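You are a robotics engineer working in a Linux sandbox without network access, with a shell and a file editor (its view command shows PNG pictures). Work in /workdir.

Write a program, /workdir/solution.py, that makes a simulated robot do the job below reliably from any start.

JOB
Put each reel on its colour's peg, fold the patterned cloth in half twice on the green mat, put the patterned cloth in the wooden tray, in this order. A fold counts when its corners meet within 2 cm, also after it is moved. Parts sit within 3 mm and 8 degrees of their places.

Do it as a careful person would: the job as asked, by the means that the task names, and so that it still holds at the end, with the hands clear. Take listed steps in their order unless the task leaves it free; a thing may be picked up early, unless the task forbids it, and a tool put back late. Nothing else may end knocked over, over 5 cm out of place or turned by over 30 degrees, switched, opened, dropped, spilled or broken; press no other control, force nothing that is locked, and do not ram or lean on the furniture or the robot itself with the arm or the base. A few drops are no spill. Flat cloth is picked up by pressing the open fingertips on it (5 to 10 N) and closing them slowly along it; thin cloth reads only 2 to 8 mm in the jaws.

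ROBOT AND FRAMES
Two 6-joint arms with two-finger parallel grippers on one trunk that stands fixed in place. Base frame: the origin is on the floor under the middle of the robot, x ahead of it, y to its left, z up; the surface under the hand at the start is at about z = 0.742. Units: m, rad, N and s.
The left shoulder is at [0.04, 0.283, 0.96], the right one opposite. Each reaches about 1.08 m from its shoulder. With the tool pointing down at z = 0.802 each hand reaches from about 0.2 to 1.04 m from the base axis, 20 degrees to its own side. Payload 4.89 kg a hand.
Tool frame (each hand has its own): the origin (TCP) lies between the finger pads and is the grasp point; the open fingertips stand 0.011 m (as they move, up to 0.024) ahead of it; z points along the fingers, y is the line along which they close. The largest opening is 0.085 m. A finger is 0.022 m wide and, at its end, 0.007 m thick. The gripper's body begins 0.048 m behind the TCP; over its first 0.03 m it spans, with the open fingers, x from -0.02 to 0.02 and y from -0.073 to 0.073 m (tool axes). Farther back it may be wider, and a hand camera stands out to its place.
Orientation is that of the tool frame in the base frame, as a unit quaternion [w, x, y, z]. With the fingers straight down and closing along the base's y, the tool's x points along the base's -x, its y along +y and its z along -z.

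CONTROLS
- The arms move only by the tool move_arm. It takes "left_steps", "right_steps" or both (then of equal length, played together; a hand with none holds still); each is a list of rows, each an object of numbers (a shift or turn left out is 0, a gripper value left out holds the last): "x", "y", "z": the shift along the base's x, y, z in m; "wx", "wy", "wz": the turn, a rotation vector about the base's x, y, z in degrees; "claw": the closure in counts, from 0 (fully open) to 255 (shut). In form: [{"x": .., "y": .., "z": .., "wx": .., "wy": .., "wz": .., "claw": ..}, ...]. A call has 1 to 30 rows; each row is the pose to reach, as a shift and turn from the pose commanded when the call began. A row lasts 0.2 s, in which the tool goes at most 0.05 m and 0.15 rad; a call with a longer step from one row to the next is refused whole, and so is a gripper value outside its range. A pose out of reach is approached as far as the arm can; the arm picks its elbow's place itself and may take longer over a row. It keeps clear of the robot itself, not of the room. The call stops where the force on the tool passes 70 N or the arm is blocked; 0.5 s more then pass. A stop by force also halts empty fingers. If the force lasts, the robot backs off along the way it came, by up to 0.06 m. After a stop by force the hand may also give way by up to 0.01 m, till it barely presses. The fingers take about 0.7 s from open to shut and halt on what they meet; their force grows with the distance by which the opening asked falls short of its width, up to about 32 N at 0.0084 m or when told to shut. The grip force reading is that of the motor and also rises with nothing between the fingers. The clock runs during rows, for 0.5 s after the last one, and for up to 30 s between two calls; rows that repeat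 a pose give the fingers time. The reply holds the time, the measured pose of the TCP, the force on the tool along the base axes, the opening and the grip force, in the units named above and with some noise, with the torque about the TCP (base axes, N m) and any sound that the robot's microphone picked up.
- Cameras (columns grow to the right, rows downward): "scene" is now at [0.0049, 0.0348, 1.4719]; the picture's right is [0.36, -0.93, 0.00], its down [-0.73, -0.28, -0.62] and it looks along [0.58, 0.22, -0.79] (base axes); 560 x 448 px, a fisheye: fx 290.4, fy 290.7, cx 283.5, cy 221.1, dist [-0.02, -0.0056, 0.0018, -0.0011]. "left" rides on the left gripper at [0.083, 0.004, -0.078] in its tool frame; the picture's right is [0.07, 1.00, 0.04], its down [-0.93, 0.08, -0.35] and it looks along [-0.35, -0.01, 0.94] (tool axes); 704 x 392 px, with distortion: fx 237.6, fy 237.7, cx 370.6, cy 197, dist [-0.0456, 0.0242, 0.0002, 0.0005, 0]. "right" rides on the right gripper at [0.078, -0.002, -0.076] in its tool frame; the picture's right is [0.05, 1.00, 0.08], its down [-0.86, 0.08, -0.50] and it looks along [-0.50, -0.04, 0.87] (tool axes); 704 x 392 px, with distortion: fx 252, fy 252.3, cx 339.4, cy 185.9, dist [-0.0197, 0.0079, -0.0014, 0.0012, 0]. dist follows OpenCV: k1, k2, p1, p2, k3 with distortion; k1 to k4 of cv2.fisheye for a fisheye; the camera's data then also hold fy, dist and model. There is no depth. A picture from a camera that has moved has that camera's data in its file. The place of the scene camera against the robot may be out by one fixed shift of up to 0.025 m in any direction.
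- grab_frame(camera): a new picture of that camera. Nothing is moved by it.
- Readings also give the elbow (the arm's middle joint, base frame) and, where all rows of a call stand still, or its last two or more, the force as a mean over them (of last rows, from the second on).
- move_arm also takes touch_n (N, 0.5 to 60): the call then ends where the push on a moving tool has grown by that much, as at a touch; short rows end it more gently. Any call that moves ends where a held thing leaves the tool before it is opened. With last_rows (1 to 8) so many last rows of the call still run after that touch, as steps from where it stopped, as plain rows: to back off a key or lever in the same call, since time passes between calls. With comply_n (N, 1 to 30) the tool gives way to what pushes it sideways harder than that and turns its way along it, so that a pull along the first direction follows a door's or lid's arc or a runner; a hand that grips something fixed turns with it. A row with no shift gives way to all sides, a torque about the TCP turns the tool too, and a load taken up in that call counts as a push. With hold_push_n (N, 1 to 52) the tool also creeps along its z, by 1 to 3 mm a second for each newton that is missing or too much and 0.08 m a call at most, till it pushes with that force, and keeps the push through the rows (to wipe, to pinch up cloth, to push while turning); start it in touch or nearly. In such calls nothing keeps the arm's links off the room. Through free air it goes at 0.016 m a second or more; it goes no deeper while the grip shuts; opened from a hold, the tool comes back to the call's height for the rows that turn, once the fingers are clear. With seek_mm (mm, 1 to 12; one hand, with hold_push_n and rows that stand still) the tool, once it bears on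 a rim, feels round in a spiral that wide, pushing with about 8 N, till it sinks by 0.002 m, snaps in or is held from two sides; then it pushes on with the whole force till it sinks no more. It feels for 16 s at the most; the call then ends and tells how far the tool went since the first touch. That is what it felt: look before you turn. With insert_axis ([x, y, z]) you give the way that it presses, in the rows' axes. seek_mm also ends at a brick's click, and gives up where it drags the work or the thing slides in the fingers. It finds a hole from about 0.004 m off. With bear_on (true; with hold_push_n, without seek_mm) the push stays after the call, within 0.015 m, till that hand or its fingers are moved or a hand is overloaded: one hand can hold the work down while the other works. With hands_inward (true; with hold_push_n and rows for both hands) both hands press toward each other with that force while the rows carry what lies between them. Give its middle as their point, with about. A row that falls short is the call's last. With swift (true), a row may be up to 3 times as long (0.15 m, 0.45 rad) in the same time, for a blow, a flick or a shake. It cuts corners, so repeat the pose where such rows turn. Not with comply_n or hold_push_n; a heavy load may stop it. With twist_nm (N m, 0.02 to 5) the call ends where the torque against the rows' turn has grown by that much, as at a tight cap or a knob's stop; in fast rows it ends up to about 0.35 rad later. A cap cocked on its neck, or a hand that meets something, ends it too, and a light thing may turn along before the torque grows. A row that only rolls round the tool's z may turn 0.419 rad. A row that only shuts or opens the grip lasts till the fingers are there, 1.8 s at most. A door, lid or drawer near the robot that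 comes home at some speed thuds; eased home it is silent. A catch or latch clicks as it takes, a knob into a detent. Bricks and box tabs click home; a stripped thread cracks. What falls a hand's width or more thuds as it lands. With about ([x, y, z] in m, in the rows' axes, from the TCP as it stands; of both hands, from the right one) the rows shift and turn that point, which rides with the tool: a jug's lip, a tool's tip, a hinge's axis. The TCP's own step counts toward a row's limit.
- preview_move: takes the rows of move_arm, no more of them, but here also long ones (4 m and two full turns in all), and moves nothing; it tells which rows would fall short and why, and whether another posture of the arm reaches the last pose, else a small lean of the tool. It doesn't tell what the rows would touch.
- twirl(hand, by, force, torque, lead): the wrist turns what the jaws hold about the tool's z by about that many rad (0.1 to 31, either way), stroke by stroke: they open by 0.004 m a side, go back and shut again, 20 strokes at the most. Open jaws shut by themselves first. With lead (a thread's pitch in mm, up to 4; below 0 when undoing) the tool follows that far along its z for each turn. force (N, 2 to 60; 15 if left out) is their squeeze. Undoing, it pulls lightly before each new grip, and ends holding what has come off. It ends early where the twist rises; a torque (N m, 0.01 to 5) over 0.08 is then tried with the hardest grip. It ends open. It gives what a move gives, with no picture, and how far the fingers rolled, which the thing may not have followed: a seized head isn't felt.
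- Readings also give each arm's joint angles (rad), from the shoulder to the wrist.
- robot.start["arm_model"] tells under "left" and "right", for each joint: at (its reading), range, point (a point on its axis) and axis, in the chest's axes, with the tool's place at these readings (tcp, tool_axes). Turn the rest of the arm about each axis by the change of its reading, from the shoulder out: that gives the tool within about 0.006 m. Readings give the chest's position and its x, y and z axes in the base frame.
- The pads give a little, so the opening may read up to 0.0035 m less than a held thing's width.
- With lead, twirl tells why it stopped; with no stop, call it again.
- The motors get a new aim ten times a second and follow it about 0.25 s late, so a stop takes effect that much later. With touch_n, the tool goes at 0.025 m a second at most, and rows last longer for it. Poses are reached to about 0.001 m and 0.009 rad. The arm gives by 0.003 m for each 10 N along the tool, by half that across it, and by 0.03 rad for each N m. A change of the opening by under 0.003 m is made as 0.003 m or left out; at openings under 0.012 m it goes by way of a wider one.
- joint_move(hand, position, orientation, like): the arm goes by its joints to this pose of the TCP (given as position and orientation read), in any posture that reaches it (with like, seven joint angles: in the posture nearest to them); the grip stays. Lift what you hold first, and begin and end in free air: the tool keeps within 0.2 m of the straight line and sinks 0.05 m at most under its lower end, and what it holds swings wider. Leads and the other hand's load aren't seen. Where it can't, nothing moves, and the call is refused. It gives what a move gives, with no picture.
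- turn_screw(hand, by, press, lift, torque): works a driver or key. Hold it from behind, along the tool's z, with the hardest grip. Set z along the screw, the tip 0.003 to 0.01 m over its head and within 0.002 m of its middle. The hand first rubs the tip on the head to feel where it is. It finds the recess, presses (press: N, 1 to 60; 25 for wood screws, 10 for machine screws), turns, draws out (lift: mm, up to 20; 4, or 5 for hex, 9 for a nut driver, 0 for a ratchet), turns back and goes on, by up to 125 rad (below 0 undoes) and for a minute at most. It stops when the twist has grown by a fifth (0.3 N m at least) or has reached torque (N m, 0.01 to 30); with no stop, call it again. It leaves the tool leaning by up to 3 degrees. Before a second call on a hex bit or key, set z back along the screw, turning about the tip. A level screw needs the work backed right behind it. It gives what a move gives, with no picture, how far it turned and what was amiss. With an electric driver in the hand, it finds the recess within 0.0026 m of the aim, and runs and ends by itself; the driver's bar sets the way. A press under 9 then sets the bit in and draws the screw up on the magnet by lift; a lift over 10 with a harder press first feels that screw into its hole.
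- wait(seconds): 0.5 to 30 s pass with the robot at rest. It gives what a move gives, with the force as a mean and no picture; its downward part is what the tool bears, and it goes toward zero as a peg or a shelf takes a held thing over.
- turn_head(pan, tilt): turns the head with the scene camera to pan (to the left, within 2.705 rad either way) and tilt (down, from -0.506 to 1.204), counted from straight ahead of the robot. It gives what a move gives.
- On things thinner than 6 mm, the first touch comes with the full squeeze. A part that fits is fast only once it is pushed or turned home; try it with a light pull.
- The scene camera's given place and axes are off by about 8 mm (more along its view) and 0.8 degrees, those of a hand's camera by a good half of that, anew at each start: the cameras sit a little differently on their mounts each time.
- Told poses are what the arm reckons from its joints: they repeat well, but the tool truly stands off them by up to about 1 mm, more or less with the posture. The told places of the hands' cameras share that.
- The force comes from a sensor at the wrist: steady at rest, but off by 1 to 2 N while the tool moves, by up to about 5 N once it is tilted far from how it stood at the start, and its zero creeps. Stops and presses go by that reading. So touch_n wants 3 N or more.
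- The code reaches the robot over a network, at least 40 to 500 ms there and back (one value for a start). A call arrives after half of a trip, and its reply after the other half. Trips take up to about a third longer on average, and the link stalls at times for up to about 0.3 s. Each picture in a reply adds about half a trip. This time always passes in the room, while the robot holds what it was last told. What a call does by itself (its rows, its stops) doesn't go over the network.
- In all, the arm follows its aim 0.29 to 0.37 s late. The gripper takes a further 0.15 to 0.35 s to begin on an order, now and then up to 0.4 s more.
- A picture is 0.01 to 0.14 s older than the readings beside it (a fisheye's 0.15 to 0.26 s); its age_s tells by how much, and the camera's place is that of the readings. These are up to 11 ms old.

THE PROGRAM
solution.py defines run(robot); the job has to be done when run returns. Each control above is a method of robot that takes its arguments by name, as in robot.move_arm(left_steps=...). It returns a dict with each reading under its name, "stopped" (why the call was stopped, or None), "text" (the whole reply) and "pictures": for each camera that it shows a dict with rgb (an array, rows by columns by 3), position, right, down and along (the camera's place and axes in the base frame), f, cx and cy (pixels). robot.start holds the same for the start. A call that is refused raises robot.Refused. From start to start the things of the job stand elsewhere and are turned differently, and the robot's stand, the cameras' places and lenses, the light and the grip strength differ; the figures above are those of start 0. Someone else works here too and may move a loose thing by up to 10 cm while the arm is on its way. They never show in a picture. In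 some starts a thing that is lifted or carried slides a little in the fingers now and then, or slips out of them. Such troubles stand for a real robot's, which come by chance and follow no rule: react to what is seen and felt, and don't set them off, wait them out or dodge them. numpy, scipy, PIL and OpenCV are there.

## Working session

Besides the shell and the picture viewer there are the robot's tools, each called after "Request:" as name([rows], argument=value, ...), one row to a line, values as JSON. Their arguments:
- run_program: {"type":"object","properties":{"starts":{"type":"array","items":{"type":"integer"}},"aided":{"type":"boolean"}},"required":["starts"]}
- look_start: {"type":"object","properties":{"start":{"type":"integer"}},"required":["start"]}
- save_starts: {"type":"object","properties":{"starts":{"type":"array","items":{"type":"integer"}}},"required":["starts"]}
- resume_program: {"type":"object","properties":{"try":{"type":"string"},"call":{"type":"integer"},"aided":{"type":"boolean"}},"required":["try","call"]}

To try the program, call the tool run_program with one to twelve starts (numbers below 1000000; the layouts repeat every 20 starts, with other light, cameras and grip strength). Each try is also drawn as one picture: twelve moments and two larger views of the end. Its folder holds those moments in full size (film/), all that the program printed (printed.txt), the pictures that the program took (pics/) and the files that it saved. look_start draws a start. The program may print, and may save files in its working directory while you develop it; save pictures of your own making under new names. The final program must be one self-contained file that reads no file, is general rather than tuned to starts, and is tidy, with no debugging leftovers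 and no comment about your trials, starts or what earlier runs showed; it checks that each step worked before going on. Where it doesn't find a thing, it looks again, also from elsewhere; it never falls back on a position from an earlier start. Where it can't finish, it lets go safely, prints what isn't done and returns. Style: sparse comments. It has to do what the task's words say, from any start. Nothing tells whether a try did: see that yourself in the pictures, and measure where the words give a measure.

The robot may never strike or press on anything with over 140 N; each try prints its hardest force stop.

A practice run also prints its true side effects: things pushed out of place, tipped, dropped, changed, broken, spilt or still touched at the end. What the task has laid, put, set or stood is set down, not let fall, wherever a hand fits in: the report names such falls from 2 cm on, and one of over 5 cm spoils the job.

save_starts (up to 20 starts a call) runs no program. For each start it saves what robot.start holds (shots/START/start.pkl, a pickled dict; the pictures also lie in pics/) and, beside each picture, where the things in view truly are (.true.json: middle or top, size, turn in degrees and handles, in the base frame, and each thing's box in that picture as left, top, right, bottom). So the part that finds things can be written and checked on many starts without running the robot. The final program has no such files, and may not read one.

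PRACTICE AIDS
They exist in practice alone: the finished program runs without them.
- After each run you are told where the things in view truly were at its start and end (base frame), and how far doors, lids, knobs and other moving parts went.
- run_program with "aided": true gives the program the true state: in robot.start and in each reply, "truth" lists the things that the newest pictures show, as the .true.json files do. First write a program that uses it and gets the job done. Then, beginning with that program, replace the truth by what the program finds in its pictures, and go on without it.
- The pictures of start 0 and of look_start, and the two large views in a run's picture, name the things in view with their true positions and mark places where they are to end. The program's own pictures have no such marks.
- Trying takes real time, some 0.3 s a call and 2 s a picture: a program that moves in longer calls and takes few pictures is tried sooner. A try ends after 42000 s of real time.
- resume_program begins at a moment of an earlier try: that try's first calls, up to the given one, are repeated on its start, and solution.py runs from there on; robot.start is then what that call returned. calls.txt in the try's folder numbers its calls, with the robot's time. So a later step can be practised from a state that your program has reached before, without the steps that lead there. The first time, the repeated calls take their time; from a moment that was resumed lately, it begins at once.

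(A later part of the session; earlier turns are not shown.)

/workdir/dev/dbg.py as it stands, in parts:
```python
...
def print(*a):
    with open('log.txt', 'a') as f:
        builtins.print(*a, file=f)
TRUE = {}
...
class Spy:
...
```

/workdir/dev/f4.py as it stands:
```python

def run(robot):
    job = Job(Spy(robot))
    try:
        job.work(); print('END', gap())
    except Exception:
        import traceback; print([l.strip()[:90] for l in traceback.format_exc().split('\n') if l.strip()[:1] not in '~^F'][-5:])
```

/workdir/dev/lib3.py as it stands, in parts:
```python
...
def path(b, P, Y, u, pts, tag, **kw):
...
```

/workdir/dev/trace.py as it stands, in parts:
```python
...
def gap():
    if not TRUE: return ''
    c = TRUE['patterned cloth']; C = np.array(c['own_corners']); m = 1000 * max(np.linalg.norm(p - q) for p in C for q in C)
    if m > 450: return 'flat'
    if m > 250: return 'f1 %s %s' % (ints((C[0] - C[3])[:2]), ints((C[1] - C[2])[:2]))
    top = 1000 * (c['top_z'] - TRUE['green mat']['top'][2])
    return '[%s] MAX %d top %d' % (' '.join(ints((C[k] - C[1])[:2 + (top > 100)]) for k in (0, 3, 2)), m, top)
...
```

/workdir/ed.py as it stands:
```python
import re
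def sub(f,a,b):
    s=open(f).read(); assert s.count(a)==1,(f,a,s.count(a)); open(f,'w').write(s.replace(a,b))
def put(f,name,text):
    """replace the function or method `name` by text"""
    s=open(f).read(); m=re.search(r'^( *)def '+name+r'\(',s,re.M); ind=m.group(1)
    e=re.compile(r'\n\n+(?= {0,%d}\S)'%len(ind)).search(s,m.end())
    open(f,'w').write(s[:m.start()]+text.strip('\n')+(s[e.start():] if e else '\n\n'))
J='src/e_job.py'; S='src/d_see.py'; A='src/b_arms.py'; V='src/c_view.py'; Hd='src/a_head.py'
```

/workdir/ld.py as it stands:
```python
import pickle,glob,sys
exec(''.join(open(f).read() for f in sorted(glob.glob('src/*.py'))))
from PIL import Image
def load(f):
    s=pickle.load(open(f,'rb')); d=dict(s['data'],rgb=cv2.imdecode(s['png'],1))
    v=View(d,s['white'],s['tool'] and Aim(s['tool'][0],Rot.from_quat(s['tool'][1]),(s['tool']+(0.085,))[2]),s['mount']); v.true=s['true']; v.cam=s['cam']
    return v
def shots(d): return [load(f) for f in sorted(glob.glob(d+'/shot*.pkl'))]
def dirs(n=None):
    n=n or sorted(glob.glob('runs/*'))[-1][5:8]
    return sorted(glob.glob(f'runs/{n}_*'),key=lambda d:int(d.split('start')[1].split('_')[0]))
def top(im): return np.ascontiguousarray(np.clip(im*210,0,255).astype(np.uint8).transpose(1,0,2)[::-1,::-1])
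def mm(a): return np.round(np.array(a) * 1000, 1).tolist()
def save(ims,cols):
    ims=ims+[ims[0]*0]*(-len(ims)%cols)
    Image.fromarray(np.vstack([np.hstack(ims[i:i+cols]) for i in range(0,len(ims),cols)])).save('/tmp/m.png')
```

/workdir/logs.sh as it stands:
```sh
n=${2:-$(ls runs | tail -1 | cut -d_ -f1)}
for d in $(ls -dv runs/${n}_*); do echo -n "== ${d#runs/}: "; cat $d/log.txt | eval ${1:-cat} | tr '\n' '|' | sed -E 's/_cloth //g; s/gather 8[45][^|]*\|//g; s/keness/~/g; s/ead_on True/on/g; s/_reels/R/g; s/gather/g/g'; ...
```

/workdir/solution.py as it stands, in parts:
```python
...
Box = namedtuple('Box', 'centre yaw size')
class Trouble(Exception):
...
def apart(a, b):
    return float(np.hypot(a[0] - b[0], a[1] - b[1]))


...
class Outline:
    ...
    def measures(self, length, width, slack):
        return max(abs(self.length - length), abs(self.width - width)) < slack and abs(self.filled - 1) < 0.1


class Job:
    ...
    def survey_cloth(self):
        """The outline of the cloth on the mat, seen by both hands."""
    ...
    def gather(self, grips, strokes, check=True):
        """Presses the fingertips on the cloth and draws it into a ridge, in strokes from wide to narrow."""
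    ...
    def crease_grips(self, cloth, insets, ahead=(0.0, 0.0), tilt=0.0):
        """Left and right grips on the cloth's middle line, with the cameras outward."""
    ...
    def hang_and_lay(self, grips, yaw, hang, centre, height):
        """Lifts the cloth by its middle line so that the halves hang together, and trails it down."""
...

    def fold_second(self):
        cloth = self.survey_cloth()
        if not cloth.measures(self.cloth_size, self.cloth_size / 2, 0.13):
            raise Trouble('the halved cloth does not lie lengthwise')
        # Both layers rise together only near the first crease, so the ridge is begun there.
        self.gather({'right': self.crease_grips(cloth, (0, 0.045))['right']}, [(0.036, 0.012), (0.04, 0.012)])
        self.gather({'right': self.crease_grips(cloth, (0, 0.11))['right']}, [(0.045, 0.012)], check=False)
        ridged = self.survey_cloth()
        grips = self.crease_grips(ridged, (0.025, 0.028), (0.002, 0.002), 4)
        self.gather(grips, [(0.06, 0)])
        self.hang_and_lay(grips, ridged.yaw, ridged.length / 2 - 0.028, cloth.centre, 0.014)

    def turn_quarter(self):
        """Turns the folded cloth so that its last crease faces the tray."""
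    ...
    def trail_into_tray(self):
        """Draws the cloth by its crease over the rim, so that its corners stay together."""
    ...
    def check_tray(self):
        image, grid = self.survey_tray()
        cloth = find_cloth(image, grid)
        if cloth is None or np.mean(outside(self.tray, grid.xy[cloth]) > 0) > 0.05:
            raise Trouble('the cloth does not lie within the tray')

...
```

```bash
cd /workdir && for f in e3 e4 e5 e6 e7 e8 e9; do echo "#### $f"; cat dev/$f.py | cut -c1-170 | grep -v '^$' | head -34; done | head -190
```

```text
#### e3
def run(robot):
    b = Bot(robot)
    T = things(robot.start)
    w, d, still = {0: (0.045, 0.035, 1), 1: (0.03, 0.02, 1), 4: (0.045, 0.035, 0), 11: (0.065, 0.055, 1)}[layout(robot)]
    C = np.array(T['patterned cloth']['own_corners'])
    near = sorted(sorted(C.tolist())[:2], key=lambda p: -p[1]); far = sorted(sorted(C.tolist())[2:], key=lambda p: -p[1])
    N = dict(left=np.array(near[0]), right=np.array(near[1])); F = dict(left=np.array(far[0]), right=np.array(far[1]))
    u = F['left'] - N['left']; u /= np.linalg.norm(u); v = np.cross([0, 0, 1], u)
    yaw = np.arctan2(u[1], u[0])
    R = dict(left=down(yaw - np.pi / 2), right=down(yaw + np.pi / 2))
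    E = dict(left=N['left'] - v * 0.02, right=N['right'] + v * 0.02)
    G = {h: E[h] + u * (d - w / 2) for h in H}
    def looks(cs=H):
        for c in cs: b.look(c)
    t0 = time.time()
    b.go2({h: (G[h] + Z * 0.14, R[h], claw_for(w)) for h in H})
    brief(b.go2({h: (G[h] + Z * 0.035, R[h], claw_for(w)) for h in H}), 'above')
    for h in H:
        b.go(h, G[h], touch_n=4)
    brief(b.last, 'touch')
    brief(b.play({h: [(*b.cmd[h], None)] * 2 + [(b.cmd[h][0] + u * still * (w - x) / 2, R[h], claw_for(x)) for x in np.linspace(w, 0, 12)] + [(b.cmd[h][0] + u * still * w
    looks(['right'])
    L = 0.36
    def arc(a):
        r = (L - 2 * d * 0.7) / 2
        return u * (L / 2 - r * np.cos(a)) + Z * (0.03 + r * 0.9 * np.sin(a))
    for k in range(4):
        brief(b.play({h: [(E[h] + arc(a), R[h], None) for a in np.linspace(k, k + 1, 8)[1:] * np.pi / 4] for h in H}), 'arc')
        looks(['right'])
    brief(b.go2({h: (None, None, claw_for(0.04)) for h in H}, step=0.02), 'open')
    brief(b.go2({h: (b.cmd[h][0] + Z * 0.1, None, None) for h in H}, step=0.02), 'up')
    looks(['right'])
    print(time.time() - t0)
#### e4
def run(robot):
    b = Bot(robot)
    T = things(robot.start)
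    w, d, still, side, final, push, order = {
      0: (0.045, 0.035, 1, 0.02, 255, 7, ['right', 'left']),
      1: (0.045, 0.035, 1, 0.02, 252, 7, ['left', 'right']),
      4: (0.045, 0.035, 1, 0.035, 255, 7, ['left', 'right']),
      11: (0.045, 0.06, 1, 0.02, 255, 7, ['left', 'right']),
      13: (0.045, 0.035, 1, 0.008, 255, 7, ['left', 'right']),
      12: (0.045, 0.035, 1, 0.02, 255, 10, ['left', 'right']),
      8: (0.045, 0.035, 1, 0.02, 255, 5, ['left', 'right']),
      15: (0.045, 0.035, 1, 0.02, 248, 7, ['left', 'right']),
      }[layout(robot)]
    C = np.array(T['patterned cloth']['own_corners'])
    near = sorted(sorted(C.tolist())[:2], key=lambda p: -p[1]); far = sorted(sorted(C.tolist())[2:], key=lambda p: -p[1])
    N = dict(left=np.array(near[0]), right=np.array(near[1])); F = dict(left=np.array(far[0]), right=np.array(far[1]))
    u = F['left'] - N['left']; u /= np.linalg.norm(u); v = np.cross([0, 0, 1], u)
    yaw = np.arctan2(u[1], u[0])
    R = dict(left=down(yaw - np.pi / 2), right=down(yaw + np.pi / 2))
    E = dict(left=N['left'] - v * side, right=N['right'] + v * side)
    G = {h: E[h] + u * (d - w / 2) for h in H}
    t0 = time.time()
    b.go2({h: (G[h] + Z * 0.14, R[h], claw_for(w)) for h in H})
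    b.go2({h: (G[h] + Z * 0.035, R[h], claw_for(w)) for h in H})
    for h in order:
        b.go(h, G[h], touch_n=4)
        wf = 0.085 * (1 - final / 255)
        brief(b.play({h: [(*b.cmd[h], None)] * 2 + [(b.cmd[h][0] + u * still * (w - x) / 2, R[h], claw_for(x)) for x in np.linspace(w, wf, 11)] + [(b.cmd[h][0] + u * stil
    brief(b.go2({h: (b.cmd[h][0] + Z * 0.04 + u * 0.01, None, None) for h in H}, step=0.01), 'up')
    brief(b.go2({h: (b.cmd[h][0] + Z * 0.06 + u * 0.04, None, None) for h in H}, step=0.02), 'up')
    b.look('right')
    print(time.time() - t0)
#### e5
def run(robot):
    b = Bot(robot)
    T = things(robot.start)
    w, d, still, side, n, push, ang = {
      0: (0.085, 0.075, 1, 0.02, 24, 7, 0),
      1: (0.065, 0.055, 1, 0.026, 20, 10, 0),
      4: (0.045, 0.035, 1, 0.026, 4, 10, 0),
      11: (0.065, 0.075, 0, 0.026, 20, 10, 0),
      13: (0.065, 0.06, 1, 0.0, 20, 8, 45),
      12: (0.045, 0.06, 1, 0.0, 14, 8, 45),
      8: (0.045, 0.035, 1, 0.026, 14, 15, 0),
      15: (0.055, 0.045, 1, 0.05, 14, 8, 0),
      }[layout(robot)]
    C = np.array(T['patterned cloth']['own_corners'])
    near = sorted(sorted(C.tolist())[:2], key=lambda p: -p[1]); far = sorted(sorted(C.tolist())[2:], key=lambda p: -p[1])
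    N = dict(left=np.array(near[0]), right=np.array(near[1])); F = dict(left=np.array(far[0]), right=np.array(far[1]))
    u = F['left'] - N['left']; u /= np.linalg.norm(u); v = np.cross([0, 0, 1], u)
    yaw = np.arctan2(u[1], u[0]); ang = np.radians(ang)
    R = dict(left=down(yaw - np.pi / 2 - ang), right=down(yaw + np.pi / 2 + ang))
    if ang: R = dict(left=down(yaw + np.pi / 2 - ang), right=down(yaw - np.pi / 2 + ang))
    U = dict(left=u * np.cos(ang) - v * np.sin(ang), right=u * np.cos(ang) + v * np.sin(ang))
    E = dict(left=N['left'] - v * side, right=N['right'] + v * side)
    G = {h: E[h] + U[h] * (d - w / 2) for h in H}
    t0 = time.time()
    b.go2({h: (G[h] + Z * 0.14, R[h], claw_for(w)) for h in H})
    b.go2({h: (G[h] + Z * 0.035, R[h], claw_for(w)) for h in H})
    for h in H:
        b.go(h, G[h], touch_n=4)
    brief(b.play({h: [(*b.cmd[h], None)] * 2 + [(b.cmd[h][0] + U[h] * still * (w - x) / 2, R[h], claw_for(x)) for x in np.linspace(w, 0, n + 1)[1:]] for h in H}, hold_pus
    print(b.last['left_gripper_force'], b.last['right_gripper_force'])
    brief(b.go2({h: (b.cmd[h][0] + Z * 0.04 + u * 0.01, None, None) for h in H}, step=0.01), 'up')
    brief(b.go2({h: (b.cmd[h][0] + Z * 0.06 + u * 0.04, None, None) for h in H}, step=0.02), 'up')
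    b.look('right')
    print(time.time() - t0)
#### e6
def run(robot):
    b = Bot(robot)
    T = things(robot.start)
    mode, w, d, side, tilt, hrel = [
      ('arc', 0.065, 0.055, 0.03, 0, 0.008),
      ('arc', 0.065, 0.055, 0.035, 30, 0.02),
      ('arc', 0.055, 0.045, 0.04, 0, 0.035),
      ('S', 0.065, 0.055, 0.045, 0, 0.006),
      ('S', 0.055, 0.045, 0.05, 0, 0.03),
      ('S', 0.08, 0.07, 0.025, 0, 0.015),
      ][variant(robot)]
    C = np.array(T['patterned cloth']['own_corners'])
    N = dict(left=C[2], right=C[3]); F = dict(left=C[1], right=C[0])
    u = F['left'] - N['left']; u /= np.linalg.norm(u); v = np.cross([0, 0, 1], u)
    yaw = np.arctan2(u[1], u[0])
    Y = dict(left=yaw - np.pi / 2, right=yaw + np.pi / 2)
    R = {h: down(Y[h]) for h in H}
    E = dict(left=N['left'] - v * side, right=N['right'] + v * side)
    G = {h: E[h] + u * (d - w / 2) for h in H}
    t0 = time.time()
    b.go2({h: (G[h] + Z * 0.14, R[h], claw_for(w)) for h in H})
    b.go2({h: (G[h] + Z * 0.035, R[h], claw_for(w)) for h in H})
    for h in H:
        b.go(h, G[h], touch_n=4)
    brief(b.play({h: [(*b.cmd[h], None)] * 2 + [(b.cmd[h][0] + u * (w - x) / 2, R[h], claw_for(x)) for x in list(np.linspace(w, 0, 13)[1:]) + [0] * 5] for h in H}, hold_p
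    L = 0.36; l = L - d
    def path(pts, tag):
        rows = {}
        for h in H:
            rows[h] = []; frm = b.cmd[h]
            for s, z, t, n in pts:
                rows[h] += b.line(h, E[h] + u * s + Z * z + down(Y[h], -np.radians(t), yaw).apply([0, 0, -0.024]), down(Y[h], -np.radians(t), yaw), n=n, frm=frm); frm = r
        brief(b.play(rows), tag)
    if mode == 'arc':
#### e7
def run(robot):
    b = Bot(robot)
    T = things(robot.start)
    mode, d, side, tilt, hrel = [
      ('sweep', 0.055, 0.03, 0, 0.035),
      ('sweep', 0.055, 0.04, 35, 0.035),
      ('sweep', 0.065, 0.03, 0, 0.05),
      ('drag', 0.06, 0.035, 0, 0.006),
      ('sweep', 0.065, 0.04, 35, 0.05),
      ('sweep', 0.06, 0.045, 35, 0.02),
      ][variant(robot)]
    w = d + 0.01
    C = np.array(T['patterned cloth']['own_corners'])
    N = dict(left=C[2], right=C[3]); F = dict(left=C[1], right=C[0])
    u = F['left'] - N['left']; u /= np.linalg.norm(u); v = np.cross([0, 0, 1], u)
    yaw = np.arctan2(u[1], u[0])
    Y = dict(left=yaw - np.pi / 2, right=yaw + np.pi / 2)
    R = {h: down(Y[h]) for h in H}
    E = dict(left=N['left'] - v * side, right=N['right'] + v * side)
    G = {h: E[h] + u * (d - w / 2) for h in H}
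    t0 = time.time()
    b.go2({h: (G[h] + Z * 0.14, R[h], claw_for(w)) for h in H})
    b.go2({h: (G[h] + Z * 0.035, R[h], claw_for(w)) for h in H})
    for h in H:
        b.go(h, G[h], touch_n=4)
    brief(b.play({h: [(*b.cmd[h], None)] * 2 + [(b.cmd[h][0] + u * (w - x) / 2, R[h], claw_for(x)) for x in list(np.linspace(w, 0, 13)[1:]) + [0] * 5] for h in H}, hold_p
    L = 0.36
    def path(pts, tag):
        """s, z: the pad edge of the trailing finger; t: lean of the tips forward"""
        rows = {}
        for h in H:
            rows[h] = []; frm = b.cmd[h]
            for s, z, t, n, op in pts:
                t = np.radians(t); r = down(Y[h], t, yaw); o = op or 0
#### e8
def corners(b):
    for r in (b.last, getattr(b, 'lastlook', b.last)):
        if 'patterned cloth' in things(r):
            return np.array(things(r)['patterned cloth']['own_corners'])
def log(b, tag):
    r = b.last; c = things(r).get('patterned cloth')
    C = np.array(c['own_corners'])
    print(tag, r['t'], 'op', r.get('left_opening'), r.get('right_opening'), str(np.round(C * 1000).astype(int).tolist()).replace(',', ''), c['lies_open'], c['top_z'], (r[
def pinch(b, P, R, w, push=7):
    b.go2({h: (P[h] + Z * 0.12, R[h], claw_for(w)) for h in P})
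    b.go2({h: (P[h] + Z * (tip_len(w) + 0.012), R[h], claw_for(w)) for h in P})
    for h in P:
        b.go(h, P[h], touch_n=4)
    b.play({h: [(*b.cmd[h], None)] * 2 + [(b.cmd[h][0], R[h], claw_for(x)) for x in list(np.linspace(w, 0, 15)[1:]) + [0] * 5] for h in P}, hold_push_n=push)
    log(b, 'pinch')
def path(b, P, Y, u, pts, tag):
    rows = {}; head = np.arctan2(u[1], u[0])
```

```bash
cd /workdir && cat > /tmp/v.py <<'E'
import sys; sys.path.insert(0,'.')
from ld import *
V=shots('runs/039_start1016')
for k,v in enumerate(V): 
    if k>34: print(k,v.cam,np.round(v.tool.pos,2),end=' | ')
E
python3 /tmp/v.py; echo; grep -n "hold_push" runs/039_start1016/calls.txt | cut -c1-150; sed -n 150,156p runs/039_start1016/calls.txt | cut -c1-150; cat dev/f2.py dev/f3.py
```

```text
35 right [0.74 0.11 0.79] | 36 left [0.76 0.37 1.04] | 37 right [0.7  0.11 1.04] | 38 left [0.73 0.22 0.79] | 39 left [0.76 0.37 1.04] | 40 right [0.7  0.11 1.03] | 41 left [0.69 0.15 0.78] | 42 left [0.76 0.37 1.04] | 43 right [0.7  0.11 1.03] | 44 right [ 0.8  -0.15  1.03] | 45 right [ 0.9  -0.15  1.03] | 46 left [0.76 0.37 1.04] | 47 right [0.7  0.11 1.03] | 48 right [ 0.8  -0.15  1.03] | 49 right [ 0.91 -0.15  1.03] | 50 right [0.77 0.13 0.78] | 51 right [ 0.81 -0.15  1.03] | 52 right [ 0.9  -0.15  1.03] | 
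150 249.2 s move_arm
151 250.2 s wait
152 250.3 s grab_frame
153 251.4 s wait
154 251.5 s grab_frame
155 254.1 s move_arm
156 255.2 s wait

def run(robot):
    job = Job(Spy(robot))
    try:
        job.get_bearings(); job.survey_tray()
        try:
            job.place_reels()
        except Trouble as e:
            print('REELS', e)
        job.fold_first(); job.turn_cloth(); job.fold_second(); job.put_in_tray()
        job.look_from('right', job.tray.centre, 0.2, down()); print('END', gap())
    except Exception:
        import traceback; print(traceback.format_exc()[-700:])

def fold_second(self, seed_in, right_in, w):
    arms = self.arms
    cloth = self.survey_cloth()
    seed = self.crease_grips(cloth, (0.025, seed_in))['right']
    self.gather({'right': seed}, [(0.036, 0.012), (0.04, 0.012)])
    pos = arms.pose('right').pos
    arms.move(({'right': Aim(pos + UP * 0.006)}, 2), ({'right': Aim(opening=0.04)}, 1), ({'right': Aim(pos + UP * 0.05)}, 1))
    c2 = self.survey_cloth()
    grips = self.crease_grips(c2, (0.025, right_in), 8 if right_in > 0.03 else 0)
    self.gather(grips, [(w, 0)])
    self.hang_and_lay(grips, c2.yaw, (c2.length - w) / 2 + 0.002, cloth.centre - heading(cloth.yaw)[:2] * 0.08, 0.014)

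def run(robot):
    job = Job(Spy(robot)); k = layout(robot) % 4
    var = [(0.045, 0.045, 0.055), (0.02, 0.02, 0.05), (0.045, 0.018, 0.05), (0.045, 0.032, 0.045)][k]; print('VAR', var)
    try:
        job.get_bearings(); job.survey_tray()
        job.fold_first(); job.turn_cloth(); fold_second(job, *var); job.put_in_tray()
        job.look_from('right', job.tray.centre, 0.28, down()); print('END', gap())
    except Exception:
        import traceback; print([l.strip()[:70] for l in traceback.format_exc().split('\n') if l.strip()[:1] not in '~^F'][-5:])
```

```bash
cd /workdir && cat > /tmp/v.py <<'E'
import sys; sys.path.insert(0,'.')
from ld import *
ims=[]
for s in (1016,1011):
    V=shots(f'runs/039_start{s}')
    k=[i for i,v in enumerate(V) if v.cam=='left' and v.tool.pos[2]<0.82][2]
    for i in (k-2,k-1,k):
        r=V[i].data['rgb']
        c=r[100:300,220:500] if i!=k else r[0:392,78:627]
        ims.append(cv2.resize(c,(560,400),interpolation=cv2.INTER_CUBIC))
save(ims,3)
E
python3 /tmp/v.py
```

```text
(no output)
```

View /tmp/m.png

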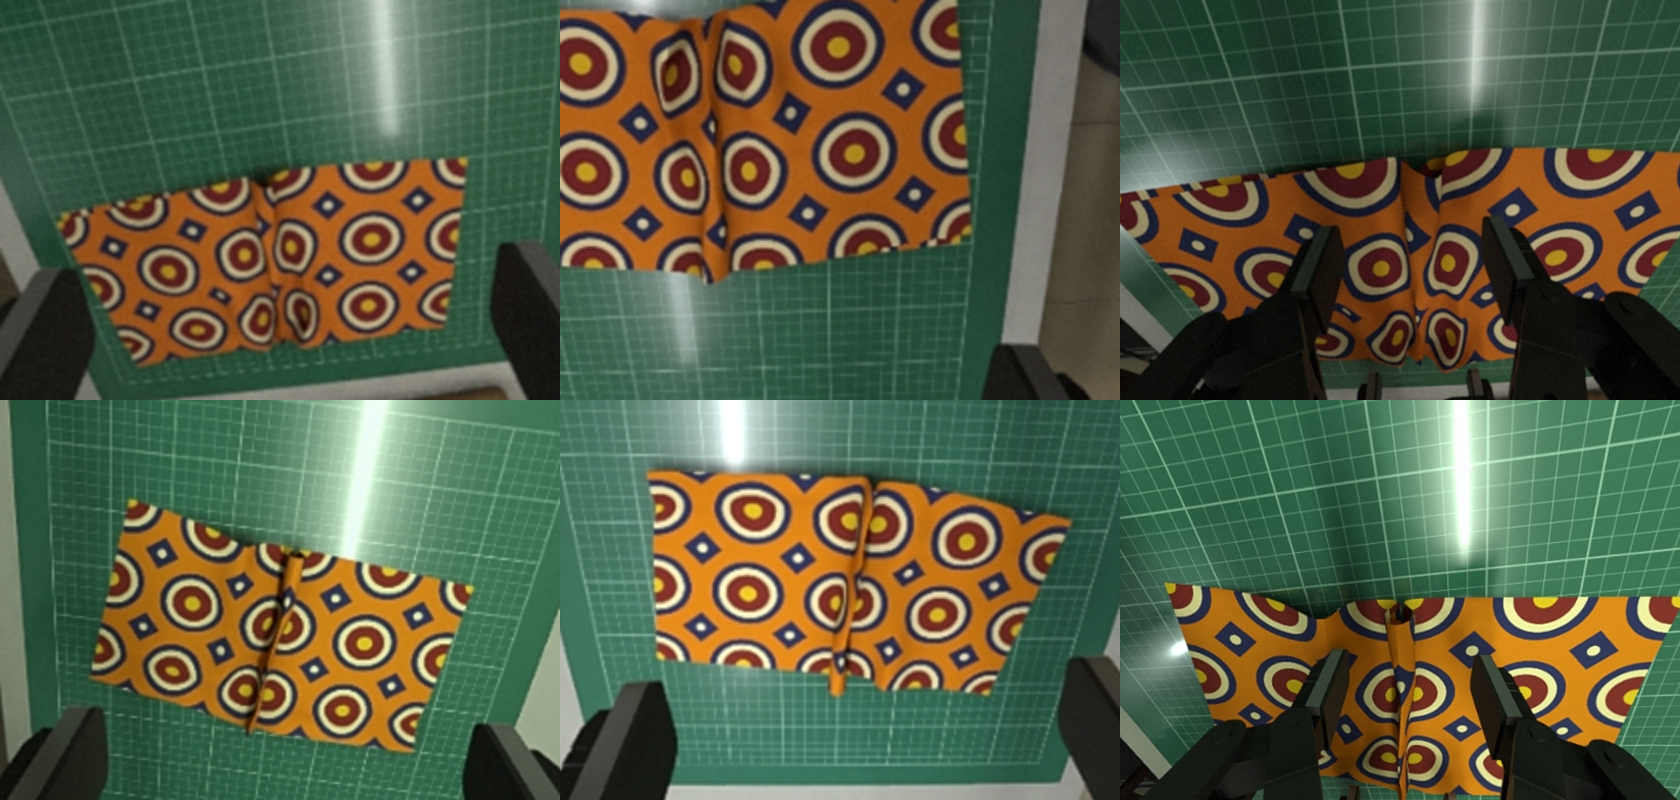

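```bash
cd /workdir && cat > t10.py <<'E'
from ld import *
# call numbers just before each cloth survey
for d in dirs(sys.argv[1]):
    V=shots(d); G=[int(l.split()[0]) for l in open(d+'/calls.txt') if 'grab_frame' in l]
    print(d,[G[k]-3 for k in range(10,len(V)-1) if (V[k].cam,V[k+1].cam)==('left','right') and V[k].tool.pos[2]>0.95 and V[k+1].tool.pos[2]>0.95])
E
python3 t10.py 039; cat > dev/res.py <<'E'

def resumed(robot):
    spy = Spy(robot)
    robot.start['pictures'] = {c: spy.grab_frame(camera=c)['pictures'][c] for c in ('left', 'right', 'scene')}
    job = Job(spy); m = TRUE['green mat']; t = TRUE['wooden tray']
    box = lambda x, key: Box(np.array(x[key][:2]), (np.radians(x['yaw']) + np.pi / 4) % (np.pi / 2) - np.pi / 4, np.array(x['size'][:2]))
    job.mat, job.tray = box(m, 'top'), box(t, 'centre'); job.mat_top = m['top'][2]; job.table = job.mat_top - 0.002
    job.cloth_size = 0.359
    key = min(CAL, key=lambda k: apart(k, job.mat.centre))
    for c, (white, mount) in CAL[key].items():
        job.arms.white[c] = np.float32(white); job.arms.mount[c] = np.array(mount)
    return job
E
cat > t11.py <<'E'
from ld import *
CAL={}
for d in sys.argv[1:]:
    V=shots('runs/'+d)
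    CAL[tuple(V[-1].true['green mat']['top'][:2])]={v.cam:(pickle.load(open(f'runs/{d}/shot{k:03d}.pkl','rb'))['white'].tolist(),pickle.load(open(f'runs/{d}/shot{k:03d}.pkl','rb'))['mount'].tolist()) for k,v in enumerate(V) if v.cam!='scene'}
open('dev/cal.py','w').write('\nCAL = %r\n'%CAL)
E
python3 t11.py 039_start1007 039_start1011 039_start1016
cat > dev/g3.py <<'E'

def fold_second(self, seeds, final, ahead=(0.002, 0.002), insets=(0.025, 0.028), tilt=4):
    cloth = self.survey_cloth()
    for k, (inset, strokes) in enumerate(seeds):
        self.gather({'right': self.crease_grips(cloth, (0, inset))['right']}, strokes, check=not k)
    ridged = self.survey_cloth()
    grips = self.crease_grips(ridged, insets, ahead, tilt)
    self.gather(grips, final)
    self.hang_and_lay(grips, ridged.yaw, (ridged.length - sum(a - b for a, b in final)) / 2 + 0.002, cloth.centre, 0.014)

def run(robot):
    job = resumed(robot); print(VAR)
    try:
        fold_second(job, *VAR); job.turn_quarter(); job.trail_into_tray(); job.check_tray(); print('END', gap())
    except Exception:
        import traceback; print([l.strip()[:70] for l in traceback.format_exc().split('\n') if l.strip()[:1] not in '~^F'][-3:])
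E
cat > var.sh <<'E'
(cat src/*.py dev/dbg.py dev/trace.py dev/cal.py dev/res.py dev/${2:-g3}.py; echo "VAR = $1") > solution.py; python3 -c "import solution"
E
bash var.sh "[(0.045, [(0.036, 0.012)]), (0.1, [(0.04, 0.012)])], [(0.05, 0)]"
```

```text
runs/039_start1007 [118, 137, 149, 167, 183, 195]
runs/039_start1011 [118, 137, 149, 167, 183, 195]
runs/039_start1016 [118, 137, 149, 167, 183, 195, 212]
Traceback (most recent call last):
  File "/workdir/t11.py", line 5, in <module>
    CAL[tuple(V[-1].true['green mat']['top'][:2])]={v.cam:(pickle.load(open(f'runs/{d}/shot{k:03d}.pkl','rb'))['white'].tolist(),pickle.load(open(f'runs/{d}/shot{k:03d}.pkl','rb'))['mount'].tolist()) for k,v in enumerate(V) if v.cam!='scene'}
                                                                                                                                 ^^^^^^^^^^^^^^^^^^^^^^^^^^^^^^^^^^^^^^^^^^^^^^^^^^^^^^^^^^^^^^^^^^^
AttributeError: 'NoneType' object has no attribute 'tolist'
cat: dev/cal.py: No such file or directory
```

```bash
cd /workdir && cat > t11.py <<'E'
from ld import *
CAL={}
for d in sys.argv[1:]:
    S=[pickle.load(open(f,'rb')) for f in sorted(glob.glob(f'runs/{d}/shot*.pkl'))]
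    CAL[tuple(S[-1]['true']['green mat']['top'][:2])]={s['cam']:(s['white'].tolist(),s['mount'].tolist()) for s in S if s['cam']!='scene'}
open('dev/cal.py','w').write('\nCAL = %r\n'%CAL)
E
python3 t11.py 039_start1007 039_start1011 039_start1016; bash var.sh "[(0.045, [(0.036, 0.012)]), (0.1, [(0.04, 0.012)])], [(0.05, 0)]"
```

```text
(no output)
```

Request:
resume_program(try="039_start1016", call=149, aided=true)

```text
start 1016: the program ran to its end; ended at 392 s after 70 calls; force stops 0; side effects: none; picture: runs/040_start1016/film.png
truly, at the start (base frame, m): blue thread reel middle [0.678, -0.112, 0.76], turned -13.0 degrees; yellow thread reel middle [0.694, -0.024, 0.76], turned -53.0 degrees; red thread reel middle [0.661, -0.283, 0.76], turned 4.0 degrees; patterned cloth middle [0.76, 0.255, 0.741], its own corners [[0.955, 0.092, 0.741], [0.925, 0.448, 0.741], [0.566, 0.419, 0.741], [0.596, 0.061, 0.741]], 100% lying open; green mat top [0.762, 0.237, 0.741], turned 95.0 degrees; order tray top [0.858, -0.146, 0.744], turned -81.0 degrees; reel holder middle [0.606, -0.164, 0.76], turned -70.0 degrees; wooden tray middle [0.858, -0.146, 0.754], turned -81.0 degrees
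truly, at the end (base frame, m): blue thread reel middle [0.586, -0.107, 0.773], turned -42.0 degrees; yellow thread reel middle [0.606, -0.164, 0.773], turned -65.0 degrees; red thread reel middle [0.627, -0.22, 0.773], turned -13.0 degrees; patterned cloth middle [0.859, -0.152, 0.748], its own corners [[0.767, -0.079, 0.745], [0.77, -0.08, 0.744], [0.767, -0.075, 0.744], [0.773, -0.078, 0.745]], 22% lying open; green mat top [0.762, 0.237, 0.741], turned 95.0 degrees; order tray top [0.858, -0.146, 0.744], turned -81.0 degrees; wooden tray middle [0.858, -0.146, 0.754], turned -81.0 degrees; teal t-shirt middle [0.709, 0.698, 0.764], its own corners (two of the hem, then the upper outer ends) [[0.727, 0.692, 0.74], [0.688, 0.747, 0.74], [0.663, 0.781, 0.744], [0.781, 0.631, 0.739]], the middle of its top edge [0.698, 0.812, 0.74], 24% lying open; spray bottle middle [0.911, 0.675, 0.873], turned 131.0 degrees; reel holder middle [0.606, -0.164, 0.76], turned -70.0 degrees
```

Request:
resume_program(try="039_start1011", call=149, aided=true)

```text
start 1011: the program ran to its end; ended at 417 s after 70 calls; force stops 0; side effects: none; picture: runs/041_start1011/film.png
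truly, at the start (base frame, m): blue thread reel middle [0.537, -0.279, 0.761], turned 87.0 degrees; yellow thread reel middle [0.49, -0.426, 0.761], turned 171.0 degrees; red thread reel middle [0.517, -0.359, 0.761], turned -63.0 degrees; patterned cloth middle [0.656, 0.022, 0.743], its own corners [[0.828, -0.165, 0.742], [0.845, 0.191, 0.742], [0.485, 0.209, 0.742], [0.469, -0.15, 0.742]], 100% lying open; green mat top [0.664, 0.051, 0.742], turned 85.0 degrees; order tray top [0.7, -0.332, 0.745], turned -99.0 degrees; reel holder middle [0.437, -0.323, 0.761], turned -95.0 degrees; wooden tray middle [0.7, -0.332, 0.756], turned -99.0 degrees
truly, at the end (base frame, m): blue thread reel middle [0.442, -0.265, 0.773], turned 141.0 degrees; yellow thread reel middle [0.436, -0.322, 0.773], turned -153.0 degrees; red thread reel middle [0.431, -0.38, 0.773], turned -14.0 degrees; patterned cloth middle [0.695, -0.327, 0.748], its own corners [[0.619, -0.235, 0.748], [0.622, -0.235, 0.745], [0.624, -0.229, 0.746], [0.627, -0.234, 0.746]], 24% lying open; green mat top [0.664, 0.051, 0.742], turned 85.0 degrees; order tray top [0.7, -0.332, 0.745], turned -99.0 degrees; wooden tray middle [0.7, -0.332, 0.756], turned -99.0 degrees; teal t-shirt middle [0.693, 0.515, 0.766], its own corners (two of the hem, then the upper outer ends) [[0.71, 0.505, 0.741], [0.681, 0.566, 0.741], [0.663, 0.604, 0.745], [0.752, 0.436, 0.741]], the middle of its top edge [0.702, 0.629, 0.741], 24% lying open; glue bottle middle [1.014, -0.38, 0.827], turned 54.0 degrees; reel holder middle [0.437, -0.323, 0.761], turned -95.0 degrees
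```

```bash
cd /workdir; for n in 040 041; do bash logs.sh "grep -v keness" $n; done
```

```text
== 040_start1016: ([(0.045, [(0.036, 0.012)]), (0.1, [(0.04, 0.012)])], [(0.05, 0)])|179,362,178,352 0.97 f1 -4,6 -3,-5|183,331,175,303 0.96 f1 -1,6 -3,-6|g 2.0/2.7|178,167,181,146 0.95 [-8,5 -5,-2 3,2] MAX 11 top 19|147,177,167,178 0.94 [-6,-9 1,-5 -3,3] MAX 12 top 19|scoop 85.3/2.0|END [-3,1 3,2 -3,5] MAX 6 top 26|
== 041_start1011: ([(0.045, [(0.036, 0.012)]), (0.1, [(0.04, 0.012)])], [(0.05, 0)])|170,356,181,356 0.97 f1 1,4 1,2|171,322,178,311 0.96 f1 0,5 0,1|g 2.3/2.3|177,165,177,172 0.95 [2,-2 4,-10 7,-4] MAX 10 top 24|170,174,169,178 0.94 [1,3 10,5 4,7] MAX 11 top 24|scoop 85.3/1.7|END [-3,0 5,1 2,6] MAX 8 top 23|
```

```bash
cd /workdir && cat > /tmp/e.py <<'E'
from ed import *
put(J,'fold_second','''
    def fold_second(self):
        cloth = self.survey_cloth()
        if not cloth.measures(self.cloth_size, self.cloth_size / 2, 0.13):
            raise Trouble('the halved cloth does not lie lengthwise')
        # Both layers rise together only near the first crease, so the ridge is begun there and led across.
        for inset, opening, check in ((0.045, 0.036, True), (0.1, 0.04, False)):
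            self.gather({'right': self.crease_grips(cloth, (0, inset))['right']}, [(opening, 0.012)], check)
        ridged = self.survey_cloth()
        grips = self.crease_grips(ridged, (0.025, 0.028), (0.002, 0.002), 4)
        self.gather(grips, [(0.05, 0)])
        self.hang_and_lay(grips, ridged.yaw, ridged.length / 2 - 0.023, cloth.centre, 0.014)
''')
E
PYTHONPATH=. python3 /tmp/e.py && cat src/*.py dev/dbg.py dev/trace.py dev/f4.py > solution.py && python3 -c "import solution"
```

```text
(no output)
```

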